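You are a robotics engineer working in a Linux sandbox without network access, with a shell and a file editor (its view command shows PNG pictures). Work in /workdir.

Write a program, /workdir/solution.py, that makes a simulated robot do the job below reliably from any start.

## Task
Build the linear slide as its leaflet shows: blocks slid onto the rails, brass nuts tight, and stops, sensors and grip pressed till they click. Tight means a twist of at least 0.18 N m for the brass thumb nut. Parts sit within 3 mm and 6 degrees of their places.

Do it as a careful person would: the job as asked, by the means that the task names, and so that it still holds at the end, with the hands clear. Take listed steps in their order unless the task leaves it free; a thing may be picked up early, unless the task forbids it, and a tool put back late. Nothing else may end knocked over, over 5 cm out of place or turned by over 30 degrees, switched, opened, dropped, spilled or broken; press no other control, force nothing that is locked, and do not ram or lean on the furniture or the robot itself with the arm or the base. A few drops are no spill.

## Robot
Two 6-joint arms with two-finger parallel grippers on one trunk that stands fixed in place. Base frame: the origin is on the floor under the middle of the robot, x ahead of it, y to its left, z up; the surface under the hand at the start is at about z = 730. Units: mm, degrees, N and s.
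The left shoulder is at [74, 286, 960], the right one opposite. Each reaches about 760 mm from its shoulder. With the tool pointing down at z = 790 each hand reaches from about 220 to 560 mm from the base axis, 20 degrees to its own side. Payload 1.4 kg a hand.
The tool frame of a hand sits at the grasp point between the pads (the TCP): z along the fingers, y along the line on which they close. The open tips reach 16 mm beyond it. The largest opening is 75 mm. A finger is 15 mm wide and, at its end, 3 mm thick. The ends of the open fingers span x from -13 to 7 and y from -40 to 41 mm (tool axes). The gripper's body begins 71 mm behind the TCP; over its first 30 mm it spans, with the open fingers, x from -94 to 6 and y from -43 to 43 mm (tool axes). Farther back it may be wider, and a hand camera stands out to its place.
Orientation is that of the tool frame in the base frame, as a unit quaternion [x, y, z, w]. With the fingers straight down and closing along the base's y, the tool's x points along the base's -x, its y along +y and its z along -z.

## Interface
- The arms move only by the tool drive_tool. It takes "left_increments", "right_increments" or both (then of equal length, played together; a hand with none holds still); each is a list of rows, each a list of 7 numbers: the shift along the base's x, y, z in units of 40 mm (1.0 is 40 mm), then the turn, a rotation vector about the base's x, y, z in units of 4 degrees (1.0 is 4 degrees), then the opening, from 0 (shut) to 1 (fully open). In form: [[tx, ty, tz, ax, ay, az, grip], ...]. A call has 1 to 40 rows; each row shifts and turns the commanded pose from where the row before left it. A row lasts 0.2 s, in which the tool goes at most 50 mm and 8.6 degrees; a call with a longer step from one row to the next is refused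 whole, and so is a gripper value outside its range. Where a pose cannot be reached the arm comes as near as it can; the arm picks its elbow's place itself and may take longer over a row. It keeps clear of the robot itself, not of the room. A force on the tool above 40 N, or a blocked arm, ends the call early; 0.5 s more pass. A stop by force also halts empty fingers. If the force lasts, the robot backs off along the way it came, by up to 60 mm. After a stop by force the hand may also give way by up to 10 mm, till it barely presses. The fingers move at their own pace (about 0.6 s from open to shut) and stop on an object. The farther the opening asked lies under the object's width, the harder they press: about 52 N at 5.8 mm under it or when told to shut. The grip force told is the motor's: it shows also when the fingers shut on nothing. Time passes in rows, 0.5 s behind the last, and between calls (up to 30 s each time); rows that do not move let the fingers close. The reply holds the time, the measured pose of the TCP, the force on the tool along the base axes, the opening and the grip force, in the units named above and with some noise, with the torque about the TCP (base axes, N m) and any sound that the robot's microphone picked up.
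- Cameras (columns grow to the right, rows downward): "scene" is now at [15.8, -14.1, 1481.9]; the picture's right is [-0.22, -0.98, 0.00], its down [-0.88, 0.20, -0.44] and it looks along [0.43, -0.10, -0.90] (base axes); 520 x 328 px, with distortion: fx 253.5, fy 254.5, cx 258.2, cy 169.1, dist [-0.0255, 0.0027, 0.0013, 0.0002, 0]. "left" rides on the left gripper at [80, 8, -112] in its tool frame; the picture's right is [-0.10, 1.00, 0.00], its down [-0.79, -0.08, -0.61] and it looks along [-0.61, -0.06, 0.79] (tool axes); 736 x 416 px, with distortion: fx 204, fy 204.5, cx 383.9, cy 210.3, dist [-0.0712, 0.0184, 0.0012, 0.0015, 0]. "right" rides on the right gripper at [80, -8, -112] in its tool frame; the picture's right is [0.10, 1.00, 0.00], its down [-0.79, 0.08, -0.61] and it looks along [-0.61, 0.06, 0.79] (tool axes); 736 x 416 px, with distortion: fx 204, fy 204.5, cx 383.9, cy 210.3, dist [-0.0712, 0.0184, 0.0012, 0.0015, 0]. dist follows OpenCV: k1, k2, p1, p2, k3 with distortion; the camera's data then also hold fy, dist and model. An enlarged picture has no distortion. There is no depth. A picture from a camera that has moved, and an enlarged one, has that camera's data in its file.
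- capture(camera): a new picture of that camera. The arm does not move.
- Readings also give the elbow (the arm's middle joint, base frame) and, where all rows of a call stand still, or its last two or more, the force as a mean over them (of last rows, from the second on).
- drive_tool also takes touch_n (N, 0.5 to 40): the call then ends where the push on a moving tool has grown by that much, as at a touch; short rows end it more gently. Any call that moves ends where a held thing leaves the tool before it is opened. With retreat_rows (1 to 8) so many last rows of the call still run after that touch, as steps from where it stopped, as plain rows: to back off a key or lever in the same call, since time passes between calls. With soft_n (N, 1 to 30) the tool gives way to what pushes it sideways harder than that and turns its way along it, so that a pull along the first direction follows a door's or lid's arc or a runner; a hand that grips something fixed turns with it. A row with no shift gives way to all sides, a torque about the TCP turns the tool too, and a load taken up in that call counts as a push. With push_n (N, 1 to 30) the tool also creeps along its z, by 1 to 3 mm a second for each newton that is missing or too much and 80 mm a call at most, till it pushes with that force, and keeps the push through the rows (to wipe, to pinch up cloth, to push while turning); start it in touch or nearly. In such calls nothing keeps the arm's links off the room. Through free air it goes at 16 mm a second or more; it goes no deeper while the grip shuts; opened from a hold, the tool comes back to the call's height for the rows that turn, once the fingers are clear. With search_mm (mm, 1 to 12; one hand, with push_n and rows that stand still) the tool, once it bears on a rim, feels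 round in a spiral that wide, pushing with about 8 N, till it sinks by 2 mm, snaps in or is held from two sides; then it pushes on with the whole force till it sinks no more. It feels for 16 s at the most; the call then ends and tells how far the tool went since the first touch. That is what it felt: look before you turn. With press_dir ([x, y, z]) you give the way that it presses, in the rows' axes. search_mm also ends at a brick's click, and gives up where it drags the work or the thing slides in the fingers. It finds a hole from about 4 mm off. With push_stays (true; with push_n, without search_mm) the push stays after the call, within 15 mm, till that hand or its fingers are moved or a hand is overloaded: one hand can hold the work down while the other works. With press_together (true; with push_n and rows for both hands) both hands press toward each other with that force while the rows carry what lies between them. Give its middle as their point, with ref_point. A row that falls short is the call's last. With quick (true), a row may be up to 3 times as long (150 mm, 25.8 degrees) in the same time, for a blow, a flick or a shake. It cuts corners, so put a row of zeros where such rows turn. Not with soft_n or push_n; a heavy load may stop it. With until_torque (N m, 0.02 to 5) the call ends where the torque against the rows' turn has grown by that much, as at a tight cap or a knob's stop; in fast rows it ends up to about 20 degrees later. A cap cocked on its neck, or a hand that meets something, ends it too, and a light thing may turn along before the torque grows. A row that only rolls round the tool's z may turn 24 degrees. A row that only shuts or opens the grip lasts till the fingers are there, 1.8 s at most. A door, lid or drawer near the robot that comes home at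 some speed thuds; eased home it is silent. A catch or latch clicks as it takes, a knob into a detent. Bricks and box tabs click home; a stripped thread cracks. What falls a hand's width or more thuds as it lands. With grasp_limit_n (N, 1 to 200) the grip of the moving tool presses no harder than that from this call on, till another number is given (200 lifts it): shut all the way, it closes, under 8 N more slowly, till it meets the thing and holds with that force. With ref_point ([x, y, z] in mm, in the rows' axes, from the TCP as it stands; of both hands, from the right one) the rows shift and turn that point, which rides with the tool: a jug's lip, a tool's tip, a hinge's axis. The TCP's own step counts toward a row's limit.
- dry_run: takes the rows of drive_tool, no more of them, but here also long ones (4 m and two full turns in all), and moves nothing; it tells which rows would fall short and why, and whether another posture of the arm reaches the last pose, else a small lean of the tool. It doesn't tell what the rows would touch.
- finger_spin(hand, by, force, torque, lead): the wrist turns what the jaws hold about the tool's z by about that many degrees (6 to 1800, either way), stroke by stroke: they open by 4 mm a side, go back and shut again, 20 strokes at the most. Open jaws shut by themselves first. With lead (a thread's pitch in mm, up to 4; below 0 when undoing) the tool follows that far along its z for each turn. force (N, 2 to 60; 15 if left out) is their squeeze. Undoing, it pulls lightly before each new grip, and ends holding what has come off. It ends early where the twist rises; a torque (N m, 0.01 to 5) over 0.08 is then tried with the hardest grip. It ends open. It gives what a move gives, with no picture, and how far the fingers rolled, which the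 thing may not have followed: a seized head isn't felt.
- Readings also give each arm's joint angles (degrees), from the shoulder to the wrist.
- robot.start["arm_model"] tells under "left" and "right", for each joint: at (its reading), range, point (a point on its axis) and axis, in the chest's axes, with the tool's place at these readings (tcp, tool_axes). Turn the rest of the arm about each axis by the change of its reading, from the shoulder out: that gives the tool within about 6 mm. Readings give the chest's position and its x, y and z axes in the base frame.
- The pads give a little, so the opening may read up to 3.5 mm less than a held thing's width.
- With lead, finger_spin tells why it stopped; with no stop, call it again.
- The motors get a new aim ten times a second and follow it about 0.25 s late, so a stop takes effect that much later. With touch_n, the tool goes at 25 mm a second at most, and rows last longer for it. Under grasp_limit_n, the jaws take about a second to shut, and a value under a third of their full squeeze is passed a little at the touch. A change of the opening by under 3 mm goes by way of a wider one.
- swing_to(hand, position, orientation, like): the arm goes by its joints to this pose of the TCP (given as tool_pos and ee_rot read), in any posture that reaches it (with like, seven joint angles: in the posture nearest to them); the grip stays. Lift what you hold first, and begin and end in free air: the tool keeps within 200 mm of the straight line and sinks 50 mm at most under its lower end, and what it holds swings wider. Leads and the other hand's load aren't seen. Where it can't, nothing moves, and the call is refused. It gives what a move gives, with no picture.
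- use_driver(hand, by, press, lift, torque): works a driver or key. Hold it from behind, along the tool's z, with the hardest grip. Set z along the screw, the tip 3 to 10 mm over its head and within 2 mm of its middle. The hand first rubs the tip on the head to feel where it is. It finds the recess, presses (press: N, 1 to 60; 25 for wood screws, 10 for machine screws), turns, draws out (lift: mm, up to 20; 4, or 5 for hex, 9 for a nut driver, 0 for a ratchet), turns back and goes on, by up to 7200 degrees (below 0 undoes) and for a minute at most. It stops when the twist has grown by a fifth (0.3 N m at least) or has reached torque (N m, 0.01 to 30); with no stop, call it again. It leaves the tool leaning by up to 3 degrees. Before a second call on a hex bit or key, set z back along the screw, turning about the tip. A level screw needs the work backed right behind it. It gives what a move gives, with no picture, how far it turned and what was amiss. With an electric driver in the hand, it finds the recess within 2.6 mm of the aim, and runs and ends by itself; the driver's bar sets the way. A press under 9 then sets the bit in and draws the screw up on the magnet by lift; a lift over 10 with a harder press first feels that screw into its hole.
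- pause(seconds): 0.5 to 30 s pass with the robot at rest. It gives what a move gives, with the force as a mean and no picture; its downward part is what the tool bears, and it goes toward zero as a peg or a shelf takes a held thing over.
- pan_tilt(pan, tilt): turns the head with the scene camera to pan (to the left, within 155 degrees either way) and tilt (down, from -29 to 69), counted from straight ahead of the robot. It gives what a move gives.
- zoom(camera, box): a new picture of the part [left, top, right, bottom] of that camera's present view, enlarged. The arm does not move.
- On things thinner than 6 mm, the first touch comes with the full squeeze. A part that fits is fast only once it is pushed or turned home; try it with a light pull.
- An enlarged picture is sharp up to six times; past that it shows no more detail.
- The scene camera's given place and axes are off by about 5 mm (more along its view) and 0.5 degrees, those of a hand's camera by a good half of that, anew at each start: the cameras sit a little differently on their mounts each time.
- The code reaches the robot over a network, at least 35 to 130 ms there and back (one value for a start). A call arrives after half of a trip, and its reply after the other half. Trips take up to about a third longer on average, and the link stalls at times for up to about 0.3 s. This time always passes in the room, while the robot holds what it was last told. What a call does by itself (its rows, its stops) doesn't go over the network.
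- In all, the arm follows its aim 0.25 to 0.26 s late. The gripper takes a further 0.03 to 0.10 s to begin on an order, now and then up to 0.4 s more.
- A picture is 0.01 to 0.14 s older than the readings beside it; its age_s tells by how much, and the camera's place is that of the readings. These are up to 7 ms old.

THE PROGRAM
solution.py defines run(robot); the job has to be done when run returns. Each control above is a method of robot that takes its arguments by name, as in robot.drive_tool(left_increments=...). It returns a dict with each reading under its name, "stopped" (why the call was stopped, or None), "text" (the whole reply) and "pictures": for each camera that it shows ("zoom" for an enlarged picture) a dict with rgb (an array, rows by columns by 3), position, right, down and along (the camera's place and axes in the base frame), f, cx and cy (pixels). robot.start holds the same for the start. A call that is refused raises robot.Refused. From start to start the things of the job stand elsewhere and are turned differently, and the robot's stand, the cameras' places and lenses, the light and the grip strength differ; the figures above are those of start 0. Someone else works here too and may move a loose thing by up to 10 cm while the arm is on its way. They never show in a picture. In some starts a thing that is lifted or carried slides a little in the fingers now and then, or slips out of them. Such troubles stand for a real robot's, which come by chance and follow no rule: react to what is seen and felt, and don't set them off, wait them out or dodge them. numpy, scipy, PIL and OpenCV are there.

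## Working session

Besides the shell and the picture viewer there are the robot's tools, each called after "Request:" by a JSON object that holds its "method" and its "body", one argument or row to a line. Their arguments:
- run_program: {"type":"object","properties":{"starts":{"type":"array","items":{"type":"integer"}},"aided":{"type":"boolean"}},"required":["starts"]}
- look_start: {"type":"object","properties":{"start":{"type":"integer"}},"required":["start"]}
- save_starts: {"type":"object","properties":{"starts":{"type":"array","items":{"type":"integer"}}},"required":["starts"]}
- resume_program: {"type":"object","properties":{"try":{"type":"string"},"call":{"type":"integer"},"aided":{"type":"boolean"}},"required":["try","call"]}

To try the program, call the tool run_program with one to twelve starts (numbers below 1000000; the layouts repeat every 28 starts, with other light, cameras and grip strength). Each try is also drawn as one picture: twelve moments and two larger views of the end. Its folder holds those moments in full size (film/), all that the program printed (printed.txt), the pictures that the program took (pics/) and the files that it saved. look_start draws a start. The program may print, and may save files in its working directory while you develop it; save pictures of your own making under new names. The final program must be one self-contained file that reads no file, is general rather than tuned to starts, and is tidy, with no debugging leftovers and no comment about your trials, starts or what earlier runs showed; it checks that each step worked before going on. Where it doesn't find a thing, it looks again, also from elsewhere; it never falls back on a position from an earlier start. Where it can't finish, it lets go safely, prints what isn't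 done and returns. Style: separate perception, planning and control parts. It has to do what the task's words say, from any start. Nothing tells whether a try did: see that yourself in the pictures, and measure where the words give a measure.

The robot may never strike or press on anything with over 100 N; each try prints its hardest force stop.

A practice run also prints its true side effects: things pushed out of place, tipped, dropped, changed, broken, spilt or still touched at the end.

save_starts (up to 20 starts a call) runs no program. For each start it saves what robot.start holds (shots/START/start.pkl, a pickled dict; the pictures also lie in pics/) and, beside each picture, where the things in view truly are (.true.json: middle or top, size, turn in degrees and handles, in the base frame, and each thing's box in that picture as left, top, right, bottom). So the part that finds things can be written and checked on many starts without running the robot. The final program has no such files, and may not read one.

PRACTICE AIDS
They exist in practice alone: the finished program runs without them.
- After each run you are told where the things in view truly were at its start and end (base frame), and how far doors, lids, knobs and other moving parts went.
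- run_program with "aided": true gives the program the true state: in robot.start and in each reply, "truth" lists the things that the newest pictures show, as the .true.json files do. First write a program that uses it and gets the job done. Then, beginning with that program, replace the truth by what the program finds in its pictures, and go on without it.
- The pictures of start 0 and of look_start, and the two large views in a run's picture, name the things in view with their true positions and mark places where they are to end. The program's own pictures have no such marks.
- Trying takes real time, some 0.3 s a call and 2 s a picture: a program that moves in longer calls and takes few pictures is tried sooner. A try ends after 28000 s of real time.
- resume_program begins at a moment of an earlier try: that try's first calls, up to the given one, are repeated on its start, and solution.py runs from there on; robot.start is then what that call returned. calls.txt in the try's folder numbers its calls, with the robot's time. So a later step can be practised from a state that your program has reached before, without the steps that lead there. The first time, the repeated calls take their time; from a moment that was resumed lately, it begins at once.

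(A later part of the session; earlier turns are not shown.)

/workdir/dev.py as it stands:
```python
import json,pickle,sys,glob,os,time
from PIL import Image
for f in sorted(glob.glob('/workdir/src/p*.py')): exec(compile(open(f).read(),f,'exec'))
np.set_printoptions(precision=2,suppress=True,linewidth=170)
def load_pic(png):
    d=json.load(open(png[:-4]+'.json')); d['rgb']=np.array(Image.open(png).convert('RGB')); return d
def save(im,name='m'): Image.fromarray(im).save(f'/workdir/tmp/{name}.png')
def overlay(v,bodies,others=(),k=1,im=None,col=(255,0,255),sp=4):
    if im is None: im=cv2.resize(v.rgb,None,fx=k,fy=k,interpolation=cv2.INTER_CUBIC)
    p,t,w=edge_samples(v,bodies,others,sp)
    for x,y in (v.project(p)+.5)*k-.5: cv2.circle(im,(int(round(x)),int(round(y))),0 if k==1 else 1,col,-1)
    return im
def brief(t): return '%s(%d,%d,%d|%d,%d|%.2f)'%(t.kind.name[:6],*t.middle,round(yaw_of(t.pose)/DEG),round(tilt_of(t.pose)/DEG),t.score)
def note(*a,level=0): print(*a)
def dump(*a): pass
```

```bash
cd /workdir; cat src/p8_skills.py
```

```text
# ---------------------------------------------------------------------------------------------------
# Control: handling parts
# ---------------------------------------------------------------------------------------------------

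NUT_OPENING = 36.0


class Hands:
    """The skills of the two arms. One arm works at a time while the other is parked."""

    def __init__(self, robot, world, eyes):
        self.world, self.eyes = world, eyes
        self.arms = [Arm(robot, hand) for hand in HANDS]
        self.planner, self.working = Planner(world, self.arms), self.arms[0]

    def park(self, arm):
        goal = pose((200, arm.side * 550, 1000), tool_rotation(arm.side * 30 * DEG))
        if apart(arm.pose, goal) > 60:
            arm.follow(self.planner.route(arm, goal, arm.width), pace=45)

    def travel(self, arm, goal, opening=None):
        for other in self.arms:
            if other is not arm:
                self.park(other)
        self.working = arm
        if opening is not None and self.world.robot.gaps(goal[None], guard_balls(arm.width))[0] < 40:
            arm.set_fingers(opening)
        arm.follow(self.planner.route(arm, goal, opening or 0), pace=28 if arm.held else 42, opening=opening)

    def lift_off(self, arm, part):
        arm.glide(raised(arm.pose, max(part.top + 12 - apply(arm.pose, TIP)[2], 12)), free=False)

    def pick(self, leg):
        arm, part = leg.arm, leg.part
        part.pose = leg.start
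        opening = self.planner.opening(part.pose @ leg.grasp, leg.hold.width, part)
        rise = part.top - apply(part.pose @ leg.grasp, TIP)[2] + 6
        self.travel(arm, raised(part.pose @ leg.grasp, rise + 24), opening)
        for height, across, level in ((rise, 1.8, 4), (0, 1.0, 1.5)):
            if not self.eyes.spot(arm, part) or apart(part.pose, leg.start) > 12:
                raise Lost(part, "is not where it was seen")
            arm.settle(raised(part.pose @ leg.grasp, height), across, level)
        if self.eyes.spot(arm, part):
            arm.settle(part.pose @ leg.grasp, 1.0, 1.8)
        arm.set_fingers(0)
        note(" closed", arm.width, leg.hold.width)  # dev
        if not max(leg.hold.width - 5, 1.5) < arm.width < leg.hold.width + 2.5:
            arm.set_fingers(opening)
            self.lift_off(arm, part)
            raise Lost(part, "was not caught between the fingers")
        planned = inv(leg.grasp)
        offset = twist_between(pose(PINCH), inv(arm.pose) @ part.pose @ leg.grasp @ pose(PINCH))
        arm.held, arm.in_hand = part, motion_about(PINCH, offset * (1, 0, 1, 0, 1, 0)) @ planned
        arm.taken_from = part.pose
        if part.kind is BLOCK and any(part.distance(apply(rail.pose, rail.shape.corners)).min() < 0
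                                      for rail in self.world.fitted(RAIL)):
            x = self.world.along(part)
            arm.glide(shifted(arm.pose, self.world.bed.pose[:3, 0] * (math.copysign(ENTRY_X + 6, x) - x)), free=False)
        arm.glide(raised(arm.pose, 28), free=False)

    def let_go(self, arm):
        part, arm.held = arm.held, None
        arm.set_fingers(self.planner.opening(arm.pose, arm.width + 1, part))
        self.lift_off(arm, part)

    def offer(self, arm, mouth, bearings, fine=True):
        """Holds the part just over the pose that mouth() gives, so that it will sink right onto it."""
        part = arm.held

        def over(height):
            way = arm.sinking_way(arm.in_hand[:3, 3])
            return shifted(mouth(), way * height / way[2]) @ inv(arm.in_hand)

        def look():
            view = self.eyes.look(arm, mouth()[:3, 3], 90 + part.kind.size * 0.6)
            if not (bearings(arm, view) & self.eyes.see_held(arm, view)):
                view = self.eyes.look(arm)
                bearings(arm, view)
                self.eyes.see_held(arm, view)

        high = raised(mouth() @ inv(arm.in_hand), 20)
        if apart(arm.pose, high) < 25 and norm(twist_between(arm.pose, high)[3:]) < 20 * DEG:
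            arm.glide(high, free=False)
        else:
            self.travel(arm, high)
        look()
        arm.glide(over(6))
        if not fine:
            return
        look()
        reach = part.kind.size * 0.3 * bool(part.kind.folds)
        for _ in range(12):
            at = arm.in_hand[:3, 3]
            way, miss = arm.sinking_way(at), twist_between(part.pose, mouth())
            height, across = -miss[2], norm(miss[:3] - way * miss[2] / way[2])
            note(" offer", miss[:3], miss[3:] / DEG, "across %.2f" % across)  # dev
            if across > 6 or norm(miss[3:5]) * max(part.kind.size, 80) > 4.5:
                arm.glide(over(8), free=False)
            elif not 1.5 < height < 9:
                arm.trim(arm.shoulder_step(height - 4.5))
            elif across + abs(miss[5]) * reach > 0.55 + reach / 200:
                arm.trim(arm.wrist_step(miss, at, way, reach > 0))
            else:
                break

    def set_down(self, arm, at, fine=False):
        """Puts the held part down on the level ground under a pose."""
        part = arm.held
        at = raised(at, self.world.ground(at[:3, 3]) - apply(at, part.shape.corners)[:, 2].min())
        self.offer(arm, lambda: at, self.eyes.see_slide, fine)
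        arm.dip(part.pose[2, 3] - at[2, 3] + 2)
        note(" down", twist_between(at, part.pose)[:3])  # dev
        self.let_go(arm)
        part.pose = settled(part, self.world)

    def insert(self, arm, seat, depth, bearings):
        """Lowers the held part by depth onto its pins or into its hole; seat() gives the pose in which it ends."""
        part = arm.held

        def left():
            return part.pose[2, 3] - seat()[2, 3]

        for _ in range(5):
            self.offer(arm, lambda: raised(seat(), depth), bearings)
            arm.clicked = False
            arm.dip(left() - depth + 5)
            note(" dipped", twist_between(raised(seat(), depth), part.pose)[:3])  # dev
            arm.glide(raised(arm.pose, -left() - 1), pace=6.0, free=False)
            for aside in ((0, 0), (1.6, 0), (-1.6, 0), (0, 1.3), (0, -1.3), (3, 0), (-3, 0)):
                if left() < depth - 1.5:
                    break
                note(" rub", twist_between(raised(seat(), depth), part.pose)[:3] @ rot_z(heading_of(arm.pose)), aside)  # dev
                miss = twist_between(part.pose, shifted(seat(), rot_z(heading_of(arm.pose))[:, :2] @ aside))
                arm.trim(arm.wrist_step(miss, arm.in_hand[:3, 3], UP, bool(part.kind.folds)), loaded=True)
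            if part.kind is NUT:
                self.turn(arm, part, arm.pose, 0, required(self.planner.stroke(part, arm), "start the nut")[2], 3)
            for wiggle in (0, 2):
                note(" sunk", twist_between(seat(), part.pose)[:3], wiggle)  # dev
                if arm.clicked or not 2 < left() < depth - 1.5:
                    break
                arm.press(6, wiggle * DEG)
            view = self.eyes.look(arm, part.pose[:3, 3], 90 + part.kind.size * 0.6)
            bearings(arm, view)
            self.eyes.see_held(arm, view)
            miss = twist_between(seat(), part.pose)
            note(" in", miss[:3], miss[3:] / DEG)  # dev
            if arm.clicked or (miss[2] < max(depth - 5, depth / 2) and norm(miss[:2]) < 4.5 and tilt_of(part.pose) < 0.15):
                return
            arm.glide(raised(arm.pose, depth - miss[2] + 10), free=False)
        raise Trouble(f"the {part.kind.name} does not go in")

    def click(self, arm):
        """Presses harder and harder until a click is heard."""
        for force in (10, 15, 20):
            if not arm.clicked:
                arm.press(force)
                note(" pressed", force, arm.clicked, apply(arm.pose, PINCH))  # dev
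        return arm.clicked

    def press_home(self, part, height):
        """Presses with the shut fingertips on a part that stands too high; tells whether it clicked."""
        top = np.r_[part.middle[:2], part.top + height]
        arm, tool = required(self.planner.toucher(top + 3 * UP, part), f"press on the {part.kind.name}")
        self.travel(arm, raised(tool, 18), 0)
        self.eyes.see_slide(arm, self.eyes.look(arm, top, 140))
        arm.settle(tool, 1.5, 2.5)
        arm.clicked = False
        arm.dip(apply(arm.pose, TIP)[2] - top[2] + 1)
        clicked = self.click(arm)
        self.lift_off(arm, part)
        return clicked

    def push(self, part, shift, opening, depths, see, fine=False):
        """Pushes a part along with the fingertips; see(arm) looks where it is."""
        arm, tool = required(self.planner.pusher(part, shift, opening, depths), f"push the {part.kind.name}")
        behind, goal, way = inv(part.pose) @ tool, part.middle + shift, unit(shift)
        self.travel(arm, raised(tool, part.top + 15 - apply(tool, TIP)[2]), opening)
        if not see(arm):
            raise Lost(part, "is not where it was seen")
        arm.settle(raised(part.pose @ behind, max(depths) + 3), 2, 4)
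        arm.settle(part.pose @ behind, 1.5, 1.5)

        def gap():
            """How far the fingers are from the part along the way; below 0 if they would be in it."""
            steps = np.arange(-100, 40, 0.5)
            level = raised(arm.pose, (part.pose @ behind - arm.pose)[2] @ (*TIP, 1))
            touch = part.gaps(np.array([shifted(level, way * step) for step in steps]), gripper_balls(round(arm.width)))
            return steps[np.argmax(touch < max(touch.min(), 0) + 0.01)]

        arm.shove(part.pose @ behind, way * (max(gap(), 0) + (goal - part.middle) @ way))
        part.pose = shifted(part.pose, -way * min(gap(), 0))
        note(" pushed", goal - part.middle, "tip z", apply(arm.pose, TIP)[2] - part.pose[2, 3])  # dev
        for _ in range(12 if fine else 0):
            by = (goal - part.middle) @ way if see(arm) else 0
            if not 0.5 < by < 20:
                break
            by, before = by * 0.85, apply(arm.pose, TIP)
            arm.trim(arm.wrist_step(np.r_[way * by, 0, 0, 0], TIP, UP, False), loaded=True)
            part.pose = shifted(part.pose, way * max((apply(arm.pose, TIP) - before) @ way, 0))
        arm.glide(shifted(arm.pose, 6 * UP - 6 * way), free=False)
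        self.lift_off(arm, part)
        if not see(arm):
            raise Lost(part, "did not go where it was pushed")

    def square_up(self):
        """Pushes the carriage to the middle of each rail, so that the table stands square to them."""
        world, eyes = self.world, self.eyes
        table, bed = world.fitted(TABLE)[0], world.bed.pose

        def off_middle(block):
            side = math.copysign(RAIL_Y, apply(inv(table.pose), block.middle)[1])
            return apply(inv(bed) @ table.pose, (0, side, 0))[0]

        def see(looker):
            seen = eyes.see_slide(looker, eyes.look(looker, table.middle, 190))
            note(" square", [round(off_middle(b), 1) for b in world.fitted(BLOCK)])  # dev
            return seen

        see(self.working)
        for _ in range(4):
            by = -max(map(off_middle, world.fitted(BLOCK)), key=abs)
            if abs(by) < 1.0:
                break
            nuts = [nut for nut in world.fitted(NUT) if off_middle(nut) == -by]
            nuts = [nut for nut in sorted(nuts, key=lambda nut: world.along(nut) * by)
                    if self.planner.pusher(nut, bed[:3, 0] * by, 0, (7,))]
            if nuts:
                self.push(nuts[0], bed[:3, 0] * by, 0, (7,), see, fine=True)

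    def turn(self, arm, nut, tool, start, end, force=0.0):
        """Swings the tool round a nut between two clockwise angles from a pose, while it presses down."""
        arc = [turned(tool, -UP * angle, nut.middle) for angle in np.linspace(start, end, 25)[1:]]
        arm.follow([arm.calibration.joints(T) for T in arc], 18, free=False, force=-UP * force)

    def reach_for(self, nut):
        """Brings a hand over a nut; gives the arm, its grasp at the start of a stroke, and the stroke's angle."""
        arm, tool, sweep = required(self.planner.stroke(nut), "turn the nut")
        note("strokes", arm.hand, -math.asin(tool[2, 0]) / DEG, heading_of(tool) / DEG, sweep / DEG)  # dev
        self.travel(arm, raised(tool, 22), NUT_OPENING)
        return arm, inv(nut.pose) @ tool, sweep

    def run_down(self, nut):
        """Turns a nut down to the table with a light grip."""
        arm, grasp, sweep = self.reach_for(nut)
        left = self.eyes.turn_left(arm, nut)
        while left > 45 * DEG:
            count = math.ceil(left / sweep)
            angle = left / count
            for _ in range(min(max(count - 2, 2), 5, count)):
                arm.settle(nut.pose @ grasp, 2.5, 2.5)
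                arm.set_fingers(0, grasp_limit_n=15)
                self.turn(arm, nut, nut.pose @ grasp, 0, angle, 0.5)
                nut.pose = raised(nut.pose, -PITCH * angle / (2 * math.pi))
                arm.set_fingers(NUT_OPENING, grasp_limit_n=200)
                self.turn(arm, nut, nut.pose @ grasp, angle, 0)
            before, left = left, self.eyes.turn_left(arm, nut)
            if left > before - angle / 2:
                break
        self.lift_off(arm, nut)
        required(left < 2 * math.pi, "run the nut down")

    def tighten(self, nut):
        """Turns a nut on in small steps with a firm grip until it is tight."""
        arm, grasp, sweep = self.reach_for(nut)
        most = 0.0
        for _ in range(math.ceil(500 * DEG / sweep)):
            self.eyes.turn_left(arm, nut)
            arm.settle(nut.pose @ grasp, 1.2, 1.8)
            arm.set_fingers(0, grasp_limit_n=200)
            angle, twist = 0.0, most
            while angle < sweep - 6 * DEG and most < TWIST_AIM and (most < TWIST_LEAST or twist > most - 0.04):
                step = (12 if twist < 0.14 else 5) * DEG
                self.turn(arm, nut, nut.pose @ grasp, angle, angle + step)
                angle, twist = angle + step, arm.twist() * (arm.width > 22)
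                most = max(most, twist)
                note(" turned %.0f twist %.2f" % (angle / DEG, twist), arm.width, apply(arm.pose, PINCH) - nut.pose[:3, 3], arm.robot.last[arm.hand + "_grip_force"])  # dev
            arm.set_fingers(NUT_OPENING)
            if most > TWIST_LEAST:
                break
            self.turn(arm, nut, nut.pose @ grasp, angle, 0)
        self.lift_off(arm, nut)
        required(most > TWIST_LEAST, "tighten the nut")

    def stand_clear(self):
        """After a trouble: lifts the hands from the work, and puts down what they hold."""
        for arm in self.arms:
            if arm.held is None and arm.opening < arm.width - 1.5:
                arm.set_fingers(arm.width + 7, grasp_limit_n=200)
            if apply(arm.pose, TIP)[2] < MAT_Z + 110:
                arm.glide(raised(arm.pose, 40), pace=20, free=False)
            if arm.held is not None:
                self.set_down(arm, self.planner.resting_place(arm))
```

```bash
cd /workdir; cat src/p9_job.py
```

```text
# ---------------------------------------------------------------------------------------------------
# The job
# ---------------------------------------------------------------------------------------------------

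CLICKING = (STOP, GRIP, BLUE, YELLOW)


class Site:
    """The place of a part in the bed's frame, and how far the part is lowered onto what holds it there."""

    def __init__(self, kind, x, y, z, depth):
        self.kind, self.place, self.depth = kind, np.array([x, y, z]), depth
        self.empty()

    def empty(self):
        self.part, self.filled, self.clicked, self.tight = None, False, False, False

    def pose(self, world):
        """The place as it is now: those on the carriage move with what they sit on."""
        at = world.bed.pose @ pose(self.place)
        under = world.fitted({TABLE: BLOCK, NUT: BLOCK, GRIP: TABLE}.get(self.kind, BED))
        if self.kind is NUT:
            under = [min(under, key=lambda block: apart(block.pose, at))]
        if under:
            at[:2, 3] = np.mean([part.middle[:2] for part in under], 0)
        return at

    def in_line(self, world, block):
        """Whether a block stands so that it can be pushed along the rail to this site."""
        at = inv(world.bed.pose) @ block.pose
        yaw, outward = wrap(yaw_of(at), math.pi), math.copysign(1, self.place[0])
        front = at[1, 3] - outward * 28 * yaw - self.place[1]
        return -10 < at[0, 3] * outward < ENTRY_X + 15 and abs(front) < 2.2 and max(abs(yaw), tilt_of(at)) < 6 * DEG


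class Step:
    def __init__(self, name, *sites):
        self.name, self.sites, self.kind, self.done = name, sites, sites[0].kind, False

    def give_up(self, part):
        for site in self.sites:
            if site.part is part:
                site.empty()


def leaflet():
    """The steps of the leaflet in their order."""
    table, stop = BED_TOP + RIDE + BLOCK_HEIGHT, BED_TOP + RAIL_HEIGHT - PIN_LENGTH
    return [Step("rails", *(Site(RAIL, 0, b * RAIL_Y, BED_TOP, 11) for b in SIGNS)),
            Step("blocks", *(Site(BLOCK, a * BLOCK_X, b * RAIL_Y, BED_TOP + RIDE, 0) for a, b in CORNERS)),
            Step("stops", *(Site(STOP, a * STOP_X, b * RAIL_Y, stop, PIN_LENGTH) for a, b in CORNERS)),
            Step("table", Site(TABLE, 0, 0, table, 20)),
            Step("nuts", *(Site(NUT, a * BLOCK_X, b * RAIL_Y, table + 13.6, 6.4) for a, b in CORNERS)),
            Step("grip", Site(GRIP, 0, 0, table + 23.5, 12.5)),
            Step("sensors", Site(BLUE, -50, 73, BED_TOP, 8), Site(YELLOW, 50, 73, BED_TOP, 8)),
            Step("scale bar", Site(BAR, 0, -73, BED_TOP, 11))]


class Job:
    def __init__(self, robot):
        self.robot, self.world = robot, World()
        self.eyes = Eyes(robot, self.world)
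        self.hands = Hands(robot, self.world, self.eyes)
        self.steps = leaflet()

    def take_stock(self):
        """Finds the bed and the parts, and lets each hand take its bearings."""
        world, eyes, hands = self.world, self.eyes, self.hands
        for arm in hands.arms:
            hands.park(arm)
        unsure = [arm for arm in hands.arms if not eyes.find_fingers(arm)]
        for pan, tilt in ((0, 58), (0, 48), (20, 58), (-20, 58)):
            if world.bed is None:
                eyes.survey(pan, tilt)
        required(world.bed, "find the bed")
        for arm in hands.arms:
            for x, y, z, lean in ((280, 230, 900, -15), (330, 150, 920, 0), (380, 200, 880, 15)):
                hands.travel(arm, pose((x, y * arm.side, z), tool_rotation(0, lean * DEG)))
                if arm in unsure and eyes.find_fingers(arm):
                    unsure.remove(arm)
                if eyes.orient(arm):
                    break
            else:
                raise Trouble(f"the {arm.hand} hand's camera does not find the work")
            eyes.search(arm, eyes.look(arm))

    def look_for(self, kind):
        """Looks for missing parts of a kind from the head, and then from both hands along the mat."""
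        world, hands = self.world, self.hands
        for arm in hands.arms:
            hands.park(arm)
        self.eyes.survey()
        for (x, y, lean), arm in itertools.product(((280, 230, -15), (280, 40, -15), (420, 330, 20), (400, 60, 10)),
                                                   hands.arms):
            if world.missing(kind):
                hands.travel(arm, pose((x, y * arm.side, 890), tool_rotation(0, lean * DEG)), FULL_OPENING)
                self.eyes.search(arm, self.eyes.look(arm))

    def look_again(self, part):
        """Forgets a part that is not where it should be, and looks for it."""
        arm = self.hands.working
        self.world.parts.remove(part)
        self.eyes.search(arm, self.eyes.look(arm, np.r_[part.middle[:2], MAT_Z + 10], 260))
        if self.world.missing(part.kind):
            self.look_for(part.kind)

    def bring(self, site):
        """Carries a part to its site, or on a leg of its way there."""
        world, hands, eyes = self.world, self.hands, self.eyes
        if not world.loose(site.kind):
            self.look_for(site.kind)
        parts = required(world.loose(site.kind), f"find a {site.kind.name}")
        parts = [part for part in parts if world.bed.covers(part.middle)] or parts
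        goal = site.pose(world)
        if site.kind is BLOCK:
            site.part = next((part for part in parts if site.in_line(world, part)), None)
            if site.part is not None:
                return
            goal = world.bed.pose @ pose((math.copysign(ENTRY_X, site.place[0]), site.place[1], BED_TOP))
        leg = hands.planner.next_leg(parts, goal)
        if leg is None:
            self.free_up(parts)
            return
        arm, part, turn = leg.arm, leg.part, inv(goal) @ leg.end
        note("LEG", brief(part), arm.hand, leg.role, "cost %.1f" % leg.cost, "hold", leg.hold.centre, leg.hold.axis, "head %.0f %.0f lean %.0f %.0f" % (*[heading_of(T @ leg.grasp) / DEG for T in (leg.start, leg.end)], *[-math.asin((T @ leg.grasp)[2, 0]) / DEG for T in (leg.start, leg.end)]), leg.end[:3, 3])  # dev
        hands.pick(leg)
        if leg.role == "holder":
            hole = inv(world.holder.pose) @ leg.end
            hands.insert(arm, lambda: world.holder.pose @ hole, PIN_LENGTH, eyes.see_holder)
            hands.let_go(arm)
            part.pose = world.holder.pose @ hole
        elif leg.role == "ground" or site.kind is BLOCK:
            hands.set_down(arm, leg.end, fine=leg.role == "site")
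        else:
            bearings = eyes.see_runners if site.kind in (TABLE, NUT) else eyes.see_slide
            hands.insert(arm, lambda: site.pose(world) @ turn, site.depth, bearings)
            site.clicked = site.kind in CLICKING and hands.click(arm)
            hands.let_go(arm)
            part.pose = site.pose(world)
        if leg.role == "site":
            site.part = part

    def free_up(self, parts):
        """Rakes one of the parts, none of which can be taken where it lies."""
        for part in sorted(parts, key=lambda part: -part.middle[0]):
            push = self.hands.planner.rake(part)
            note("RAKE", brief(part), push)  # dev
            if push:
                self.hands.push(part, *push, lambda arm: self.eyes.spot(arm, part))
                return
        self.look_for(parts[0].kind)
        raise Trouble(f"found no way to bring the {parts[0].kind.name} to its place")

    def slide_on(self, site):
        """Pushes a block along its rail, from the rail's end, to its place."""
        world, eyes, block = self.world, self.eyes, site.part

        def see(arm):
            view = eyes.look(arm, block.middle, 150)
            eyes.see_runners(arm, view)
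            seen = eyes.measure(arm, view, block, slack((6, 2, 1), (0.5, 1, 4), world.bed.pose))
            block.pose = block.pose if seen is None else seen
            note(" block", (inv(world.bed.pose) @ block.pose)[:3, 3], wrap(yaw_of(inv(world.bed.pose) @ block.pose), math.pi) / DEG)  # dev
            return seen is not None and site.in_line(world, block)

        for _ in range(5):
            x = world.along(block)
            entering = abs(x) > ENTRY_X - 28
            goal = math.copysign(ENTRY_X - 44, x) if entering else site.place[0]
            if abs(goal - x) > 0.6:
                self.hands.push(block, world.bed.pose[:3, 0] * (goal - x), 0, (11 if entering else 5.5,), see, not entering)
            if abs(site.place[0] - world.along(block)) < 15:
                block.pose = world.bed.pose @ pose((world.along(block), *site.place[1:]))
                return
        raise Lost(block, "does not run onto its rail")

    def check_seat(self, site):
        """Looks whether a part is down in its place, and presses it home if it is not or has not clicked."""
        part = site.part
        for presses_left in (2, 1, 0):
            height = self.eyes.height_of(self.hands.working, part)
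            if height is None and site.clicked:
                return
            if height is None:
                raise Lost(part, "is not in its place")
            if height < (2.5 if site.clicked else 1.5 if site.kind not in CLICKING else -9 if presses_left else 0.6):
                return
            if presses_left:
                site.clicked = self.hands.press_home(part, height)
        raise Lost(part, "does not go home")

    def fasten(self, site):
        """Does what a part needs once it has been brought to its site, and checks that it sits there."""
        part = site.part
        if part.kind is BLOCK:
            self.slide_on(site)
        elif part.kind is NUT:
            part.fitted = True
            self.hands.run_down(part)
        else:
            self.check_seat(site)
        site.filled = part.fitted = True

    def fit(self, site):
        if site.part is None:
            dump("state", self)  # dev
            note("SITE", site.kind.name, site.place)  # dev
            self.bring(site)
        if site.part is not None:
            self.fasten(site)

    def line_up(self, sites):
        """Pushes on those blocks that stand short of their places, or were pushed back by their neighbours."""
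        for site in 2 * sites:
            if abs(self.world.along(site.part)) > BLOCK_X + 0.8:
                site.filled = site.part.fitted = False
                self.fasten(site)

    def tighten(self, sites):
        self.hands.square_up()
        for site in sites:
            if not site.tight:
                self.hands.tighten(site.part)
                site.tight = True

    def advance(self, step):
        """Does the next thing that a step of the leaflet needs."""
        sites = sorted(step.sites, key=lambda site: -apply(self.world.bed.pose, site.place) @ (1, 0.01, 0))
        empty = [site for site in sites if not site.filled]
        if empty:
            self.fit(empty[0])
            return
        dump("state", self)  # dev
        if step.kind is BLOCK:
            self.line_up(sites)
        elif step.kind is NUT:
            self.tighten(sites)
        elif step.kind is GRIP:
            self.hands.square_up()
        step.done = True

    def work_through(self, step):
        """Carries out a step, and picks up again after troubles."""
        lost, troubles = None, 0
        self.hands.planner.mishaps.clear()
        for _ in range(12 * len(step.sites) + 8):
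            try:
                if lost is not None:
                    part, lost = lost, None
                    self.look_again(part)
                self.advance(step)
            except Trouble as trouble:
                note("TROUBLE", trouble)  # dev
                troubles += 1
                if troubles > 5 + 2 * len(step.sites):
                    raise
                if troubles > 1 or not isinstance(trouble, Lost):
                    self.hands.planner.avoid(self.hands.working)
                if isinstance(trouble, Lost):
                    lost = trouble.part
                    step.give_up(lost)
                with contextlib.suppress(Stopped):
                    self.hands.stand_clear()
            if step.done:
                return
        raise Trouble(f"made no headway with the {step.name}")

    def build(self):
        if self.world.bed is None:
            self.take_stock()
        for step in self.steps:
            if not step.done:
                self.work_through(step)

    def withdraw(self):
        self.hands.stand_clear()
        for arm in self.hands.arms:
            self.hands.park(arm)

    def run(self):
        for action in (self.build, self.withdraw):
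            try:
                action()
            except (Trouble, self.robot.Refused) as trouble:
                print("Stopped:", trouble)
        undone = [step.name for step in self.steps if not step.done]
        print("Not done: " + ", ".join(undone) if undone else "The slide is built.")


def run(robot):
    Job(robot).run()
```

```bash
cd /workdir; cat src/p2_kinds.py; cat c12.py
```

```text
SIGNS = (-1, 1)
CORNERS = list(itertools.product(SIGNS, SIGNS))
BED_TOP, RAIL_Y, RAIL_HEIGHT, BLOCK_X, BLOCK_HEIGHT, TABLE_TOP, STOP_X = 14.0, 36.0, 14.0, 28.2, 22.0, 8.0, 86.0
HOLDER_TOP, HOLDER_HOLES = 25.4, (-78.0, -26.0, 26.0, 78.0)
PIN_LENGTH, RIDE, ENTRY_X, PITCH = 22.0, 2.0, 134.0, 1.0
# Twists in N m. Both lie well above the 0.18 that is asked for, as the wrist's friction is only roughly known.
TWIST_AIM, TWIST_LEAST = 0.38, 0.28


def bed_shape(pin=11.0, pin_r=2.4, scale_pin=11.0, tab=8.2, tab_l=15.0, tab_w=7.0, plate=12.0):
    top = BED_TOP
    shape = Shape().prism(rectangle(330, 170, top - plate), rectangle(330, 170, top), foot=(0.2, 0.2), top=(1, 0.5)).tinted(0)
    for a, b in CORNERS:
        shape.ring(2.95, top, a * STOP_X, b * RAIL_Y)
        shape.lathe([(pin_r, top), (pin_r, top + pin - 2), (1.5, top + pin)], a * 50, b * RAIL_Y, UNSEEN, 0.7, 1)
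    for a in SIGNS:
        shape.lathe([(pin_r, top), (pin_r, top + scale_pin - 2), (1.5, top + scale_pin)], a * 62, -73, UNSEEN, 0.7, 1)
        shoulder = rectangle(tab_l, tab_w, top + tab - 2, a * 50, 73)
        shape.prism(rectangle(tab_l, tab_w, top, a * 50, 73), shoulder, sides=(0.3, 0))
        shape.prism(shoulder, rectangle(tab_l - 2, tab_w - 2, top + tab, a * 50, 73), foot=UNSEEN)
    return shape


def rail_shape(width=16.0, flat=97.8, tip=103.0, nose_w=12.3, nose_z=11.0, hole=2.9):
    shape = Shape().prism(rectangle(2 * flat, width, 12), rectangle(2 * flat, width, RAIL_HEIGHT), UNSEEN, UNSEEN)
    shape.tinted(0).bulk(rectangle(2 * flat, width, 0), rectangle(2 * flat, width, 12))
    for a in SIGNS:
        shape.ring(hole, RAIL_HEIGHT, a * 50).ring(hole, RAIL_HEIGHT, a * STOP_X)
        shape.bulk(section(a * flat, width, 0, RAIL_HEIGHT), section(a * tip, nose_w, 0, nose_z))
        slope = unit((a * (RAIL_HEIGHT - nose_z), 0, tip - flat))
        shape.line((a * tip, -nose_w / 2, nose_z), (a * tip, nose_w / 2, nose_z), slope, slope)
        for b in SIGNS:
            shape.line((a * flat, b * width / 2, RAIL_HEIGHT), (a * tip, b * nose_w / 2, nose_z), slope, slope)
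    return shape


def block_shape(length=56.0, width=34.0, steel=20.1, stud=2.8, tip=2.0, top=42.0, bevel=1.0, slot_w=17.2, slot_z=12.6,
                lip=4.0, neck=13.0):
    shape = Shape().tinted(0).prism(rectangle(length, width, 0), rectangle(length, width, BLOCK_HEIGHT), UNSEEN)
    shape.patch(rectangle(2 * steel, width, BLOCK_HEIGHT), -1)
    for a in SIGNS:
        end, out = a * length / 2, (a, 0, 0)
        shape.patch(np.vstack([section(x, width, 0, BLOCK_HEIGHT) for x in (end, a * steel)]), 1)
        shape.line((a * steel, -width / 2, BLOCK_HEIGHT), (a * steel, width / 2, BLOCK_HEIGHT))
        shape.line((end, -slot_w / 2, slot_z), (end, slot_w / 2, slot_z), out, out)
        for b in SIGNS:
            outline = [(slot_w, slot_z), (slot_w, lip), (neck, lip), (neck, 0), (width, 0)]
            for (w0, z0), (w1, z1) in zip(outline, outline[1:]):
                shape.line((end, b * w0 / 2, z0), (end, b * w1 / 2, z1), out, out, 0, 0.3 if z0 else 0.8)
            side = (0, b, 0)
            shape.line((a * steel, b * width / 2, 0), (a * steel, b * width / 2, BLOCK_HEIGHT), side, side, 0, 0.5)
            shape.line((a * steel, b * width / 2, 0), (end, b * width / 2, 0), side, side, 0, 0.5)
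    return shape.lathe([(stud, BLOCK_HEIGHT), (stud, top - bevel), (tip, top)], foot=UNSEEN, outline=0.6)


def table_shape(length=110.0, width=108.0, hole=3.85, post=7.0, tip=5.7, top=36.0, bevel=2.0):
    shape = Shape().prism(rectangle(length, width, 6), rectangle(length, width, TABLE_TOP), UNSEEN, UNSEEN)
    shape.tinted(0).bulk(rectangle(length, width, 0), rectangle(length, width, 6))
    for a, b in CORNERS:
        shape.ring(hole, TABLE_TOP, a * BLOCK_X, b * RAIL_Y, crease=2.0)
    return shape.lathe([(post, TABLE_TOP), (post, top - bevel), (tip, top)], foot=UNSEEN, outline=0.6)


def bar_shape(length=144.0, width=16.0, height=14.0, hole=2.9):
    shape = Shape().prism(rectangle(length, width, 0), rectangle(length, width, height), (0.5, 0.5), top=(1, 0.4))
    return shape.ring(hole, height, 62).ring(hole, height, -62)


def nut_shape(radius=12.7, rim=12.2, low=5.0, top=15.0, bevel=0.8, hole=3.15, hub=7.0):
    shape = Shape().tinted(0).lathe([(hub, 0), (hub, low)], foot=(0.7, 0.7), outline=0.5, crease=0)
    shape.lathe([(radius, low), (radius, top - bevel), (rim, top)], foot=(0.5, 0.5))
    shape.ring(hole, top).ring(hole, 0, below=(0, -1), above=(0, -1))
    return shape.patch(circle(rim, top), 1).patch(circle(rim, low), 1)


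def stop_shape(pin=2.5, tip=1.7, point=1.5, head=11.9, neck=22.0, bevel=2.5, rim=10.5, top=38.0):
    shape = Shape().tinted(-1).lathe([(tip, 0), (pin, point), (pin, neck)], foot=(0.5, 0.5), outline=0.7, crease=0.2)
    return shape.tinted(1).lathe([(head, neck), (head, top - bevel), (rim, top)], foot=(1, 0.6), crease=0.3)


def grip_shape(radius=12.9, shoulder=20.0, rim=9.0, top=26.0):
    shape = Shape().tinted(0).lathe([(radius, 0), (radius, shoulder), (rim, top)], foot=(0.3, 0.3), crease=0.2)
    shape.patch(circle(rim + 1, top - 1), 1)
    return shape.ring(7.5, 0, below=(0, -1), above=(0, -1), crease=0.5)


def sensor_shape(length=28.0, width=16.0, top=25.4, lamp=2.5, lamp_z=26.0):
    return Shape().prism(rectangle(length, width, 0), rectangle(length, width, top), (0.6, 0.6)).ring(lamp, lamp_z)


def holder_shape():
    shape = Shape().prism(rectangle(190, 40, 0), rectangle(190, 40, HOLDER_TOP))
    for x in HOLDER_HOLES:
        shape.ring(3.35, HOLDER_TOP, x, crease=2.0)
    return shape


def box(length, width, low, high, x=0.0, y=0.0):
    """A volume: its middle, its half sizes, and the radius by which it is widened sideways."""
    return np.array([x, y, (low + high) / 2, length / 2, width / 2, (high - low) / 2, 0])


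def drum(radius, low, high, x=0.0, y=0.0):
    return np.array([x, y, (low + high) / 2, 0, 0, (high - low) / 2, radius])


class Hold:
    """A way to pinch a part: where, across which of its axes and how wide, and how much worse it is than the best."""

    def __init__(self, centre, axis, width, cost=0.0, round_about=False):
        self.centre, self.axis, self.width, self.cost = np.array(centre, float), axis, width, cost
        self.round_about = round_about


class Kind:
    """A sort of thing. It looks the same after a turn by 1/folds of a circle about its z; round things have 0 folds."""

    def __init__(self, name, count, colour, folds, shape, volumes, holds=(), tumbles=(), weight=0.0):
        self.name, self.count, self.colour, self.folds = name, count, colour, folds
        self.shape, self.volumes, self.holds, self.weight = shape, volumes, holds, weight
        self.middle = volumes[0][:3]
        self.size = 2 * np.linalg.norm(shape.corners - self.middle, axis=1).max()
        self.rests = [self.resting(R) for R in (np.eye(3), *tumbles)]

    def resting(self, R):
        """The pose with this rotation that lies on z = 0 with its middle over the origin."""
        middle = R @ self.middle
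        return pose((-middle[0], -middle[1], -(self.shape.corners @ R[2]).min()), R)


ON_SIDE, ON_END, ON_HEAD = rot_x(90 * DEG), rot_y(90 * DEG), rot_y(180 * DEG)

BED = Kind("bed", 1, "dark", 1, bed_shape(),
           [box(330, 170, 0, BED_TOP)] + [drum(2.5, 0, 25, a * 50, b * RAIL_Y) for a, b in CORNERS]
           + [drum(2.5, 0, 25, a * 62, -73) for a in SIGNS] + [box(15, 7, 0, 22.5, a * 50, 73) for a in SIGNS])
HOLDER = Kind("holder", 1, "wood", 2, holder_shape(), [box(190, 40, 0, HOLDER_TOP)])
RAIL = Kind("rail", 2, "light", 2, rail_shape(), [box(206, 16, 0, RAIL_HEIGHT)],
            [Hold((x, 0, 11), "y", 16, (x / 30) ** 2) for x in (0, -20, 20, -40, 40, -65, 65)], weight=3.0)
BLOCK = Kind("block", 4, "green", 2, block_shape(), [box(56, 34, 0, BLOCK_HEIGHT), drum(3, 22, 42)],
             [Hold((0, 0, 14), "y", 34), Hold((0, 0, 14), "x", 56, 1), Hold((0, 0, 33), "y", 5.6, 4, True)],
             [ON_SIDE, ON_END, rot_x(127 * DEG)], weight=1.2)
STOP = Kind("stop", 4, "red", 0, stop_shape(), [drum(12, PIN_LENGTH, 38), drum(2.5, 0, PIN_LENGTH)],
            [Hold((0, 0, 32.5), "y", 24), Hold((0, 0, 27.5), "y", 24, 0.5)], [ON_END, ON_HEAD, rot_y(66 * DEG)])
TABLE = Kind("table", 1, "light", 2, table_shape(), [box(110, 108, 0, TABLE_TOP), drum(7, 8, 36)],
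             [Hold((0, 0, 24), "y", 14, 0, True)], weight=2.5)
NUT = Kind("nut", 4, "yellow", 0, nut_shape(), [drum(13, 0, 15)],
           [Hold((0, 0, 11.5), "y", 25.5), Hold((0, 0, 7.5), "y", 25.5, 1)], [ON_END, ON_HEAD])
GRIP = Kind("grip", 1, "dark", 0, grip_shape(), [drum(13, 0, 26)], [Hold((0, 0, 13), "y", 26)], [ON_END, ON_HEAD])
BLUE, YELLOW = (Kind(colour + " sensor", 1, colour, 2, sensor_shape(), [box(28, 16, 0, 25.4)],
                     [Hold((0, 0, 16), "x", 28), Hold((0, 0, 16), "y", 16, 0.3), Hold((0, 0, 20.5), "x", 28, 0.8),
                      Hold((0, 4.5, 20.5), "x", 28, 2)],
                     [ON_SIDE, ON_END, ON_HEAD]) for colour in ("blue", "yellow"))
BAR = Kind("scale bar", 1, "light", 1, bar_shape(), [box(144, 16, 0, 14)],
           [Hold((x, 0, 11), "y", 16, (x / 40) ** 2) for x in (0, -22, 22, -45, 45)])
PART_KINDS = (TABLE, RAIL, BAR, BLOCK, STOP, YELLOW, NUT, BLUE, GRIP)

FULL_OPENING = 75.0
PINCH, TIP = np.array([-1.0, 0.0, 11.0]), np.array([0.0, 0.0, 16.0])
# A finger in sections along the tool's z: z, x of its far edge, its thickness at its near and at its far edge.
FINGER = np.array([[16.0, -5.7, 2.7, 2.7], [7.5, -14.3, 4.2, 3.2], [-11.3, -27.4, 7.6, 5.5], [-26.5, -35.5, 13.9, 8.0],
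                   [-45.0, -66.0, 20.0, 12.0], [-56.0, -100.0, 23.5, 20.0], [-67.0, -100.0, 23.5, 23.5]])
FINGER_NEAR = 5.2


@functools.lru_cache(None)
def gripper_shape(opening):
    shape = Shape().bulk(rectangle(106, 130, -62, -44), rectangle(106, 130, -92, -44))
    shape.bulk(rectangle(70, 70, -92, -44), rectangle(70, 70, -220, -44))
    for a in SIGNS:
        y = opening / 2
        cuts = [np.array([[FINGER_NEAR, y, z], [FINGER_NEAR, y + thick, z], [far, y + thin, z], [far, y, z]])
                * (1, a, 1) for z, far, thick, thin in FINGER]
        for low, high in zip(cuts, cuts[1:]):
            shape.bulk(low, high)
        for low, high in zip(cuts[:3], cuts[1:]):
            shape.line(low[1], high[1], (1, 0, 0), (1, 0, 0)).line(low[3], high[3], (0, -a, 0), (0, -a, 0))
        shape.line(cuts[0][0], cuts[0][1], (1, 0, 0), (1, 0, 0), 3, 3)
        shape.line(cuts[0][0], cuts[0][3], (0, -a, 0), (0, -a, 0))
    return shape


@functools.lru_cache(None)
def gripper_balls(opening):
    """Balls (x, y, z, radius) that cover the gripper's surface; all but the fingers' ends carry a margin."""
    balls = [(80, 0, -112, 22), (30, 0, -112, 12), (-44, 0, -125, 38), (-44, 0, -170, 45)]
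    balls += [(x, y, -80, 14) for x in (-88, -44, 0) for y in (-38, 0, 38)]
    for z in (16, 12, 7.5, 2, -4, -11, -18, -26, -35, -45, -51, -56, -66):
        far, thick, thin = (np.interp(-z, -FINGER[:, 0], FINGER[:, i]) for i in (1, 2, 3))
        spots = [*np.linspace((FINGER_NEAR, thick), (far, thin), 3 if z > 0 else 4), (far, 0), (FINGER_NEAR, 0)]
        balls += [(x, a * (opening / 2 + y), z, max(-z / 10 - 2, 0)) for x, y in spots for a in SIGNS]
    return np.array(balls)


COARSE_BALLS = np.array([(-10, 0, -5, 38), (-25, 0, -55, 55), (-75, 0, -65, 55), (60, 0, -112, 60), (-44, 0, -150, 85)])


def guard_balls(opening):
    """Balls about the gripper that the robot's own controller keeps off its trunk."""
    corners = [(x, a * (opening / 2 + y), z, 15) for x, y, z in ((3, 23.5, -55), (-90, 24.5, -59), (0, 4.5, 16))
               for a in SIGNS]
    return np.array([(80, 0, -112, 35), (-44, 0, -100, 45), (-44, 0, -166, 45), *corners])
from dev import *
from scipy.optimize import least_squares
S=pickle.load(open('tmp/guard.pkl','rb')); W=World()
def pts(p,op,side):
    P=[]
    for a in SIGNS:
        A,Bb,C=[np.array([x,a*(op/2+y),z]) for x,y,z in((p[3],p[5],p[6]),(p[4],p[5],p[6]),(p[7],p[8],p[9]))]
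        P+=[*np.linspace(A,Bb,4),*np.linspace(A,C,4),*np.linspace(Bb,C,5)]
    n=len(P); P=[(*x,p[0]) for x in P]
    P+=[(-44+p[10]*math.cos(a),p[10]*math.sin(a),z,p[0]) for a in np.arange(12)*30*DEG for z in(p[11],p[12])]+[(-44,0,p[13],p[14])]; m=len(P)
    P+=[(x,y*side,z,r) for x,y,z,r in p[15:].reshape(-1,4)]
    return np.array(P),(n,m)
G={(op,sd):np.array([s[2] for s in S if s[1]==op and (s[0]=='left')==(sd>0)]) for op in(0,45) for sd in SIGNS}
def res(p,who=False):
    ROBOT.volumes[0]=box(300,876,p[1],p[2]); out=[]
    for (op,sd),T in G.items():
        b,cuts=pts(p,op,sd); g=W.robot.distance(apply_all(T,b[:,:3]))-b[:,3]; out.append(np.searchsorted(cuts,g.argmin(1),'right') if who else g.min(1))
    return np.concatenate(out)
for cam in ([80,25,-115,25, 80,-15,-115,25],[85,25,-110,20, 85,-10,-110,20,85,8,-135,20,40,0,-100,25]):
  p0=np.r_[17,797,853, 4,-90,23,-59,2,1.2,10.5, 42,-72,-95,-165,45,cam]*1.
  f=least_squares(lambda p:np.r_[res(p),(p-p0)/15],p0,loss='soft_l1',diff_step=1e-3); e=res(f.x); w=res(f.x,True)
  print(f.x.round(1))
  for k in range(3): print(k,(w==k).sum(),np.percentile(e[w==k],[0,5,50,95,100]) if (w==k).any() else '')
```

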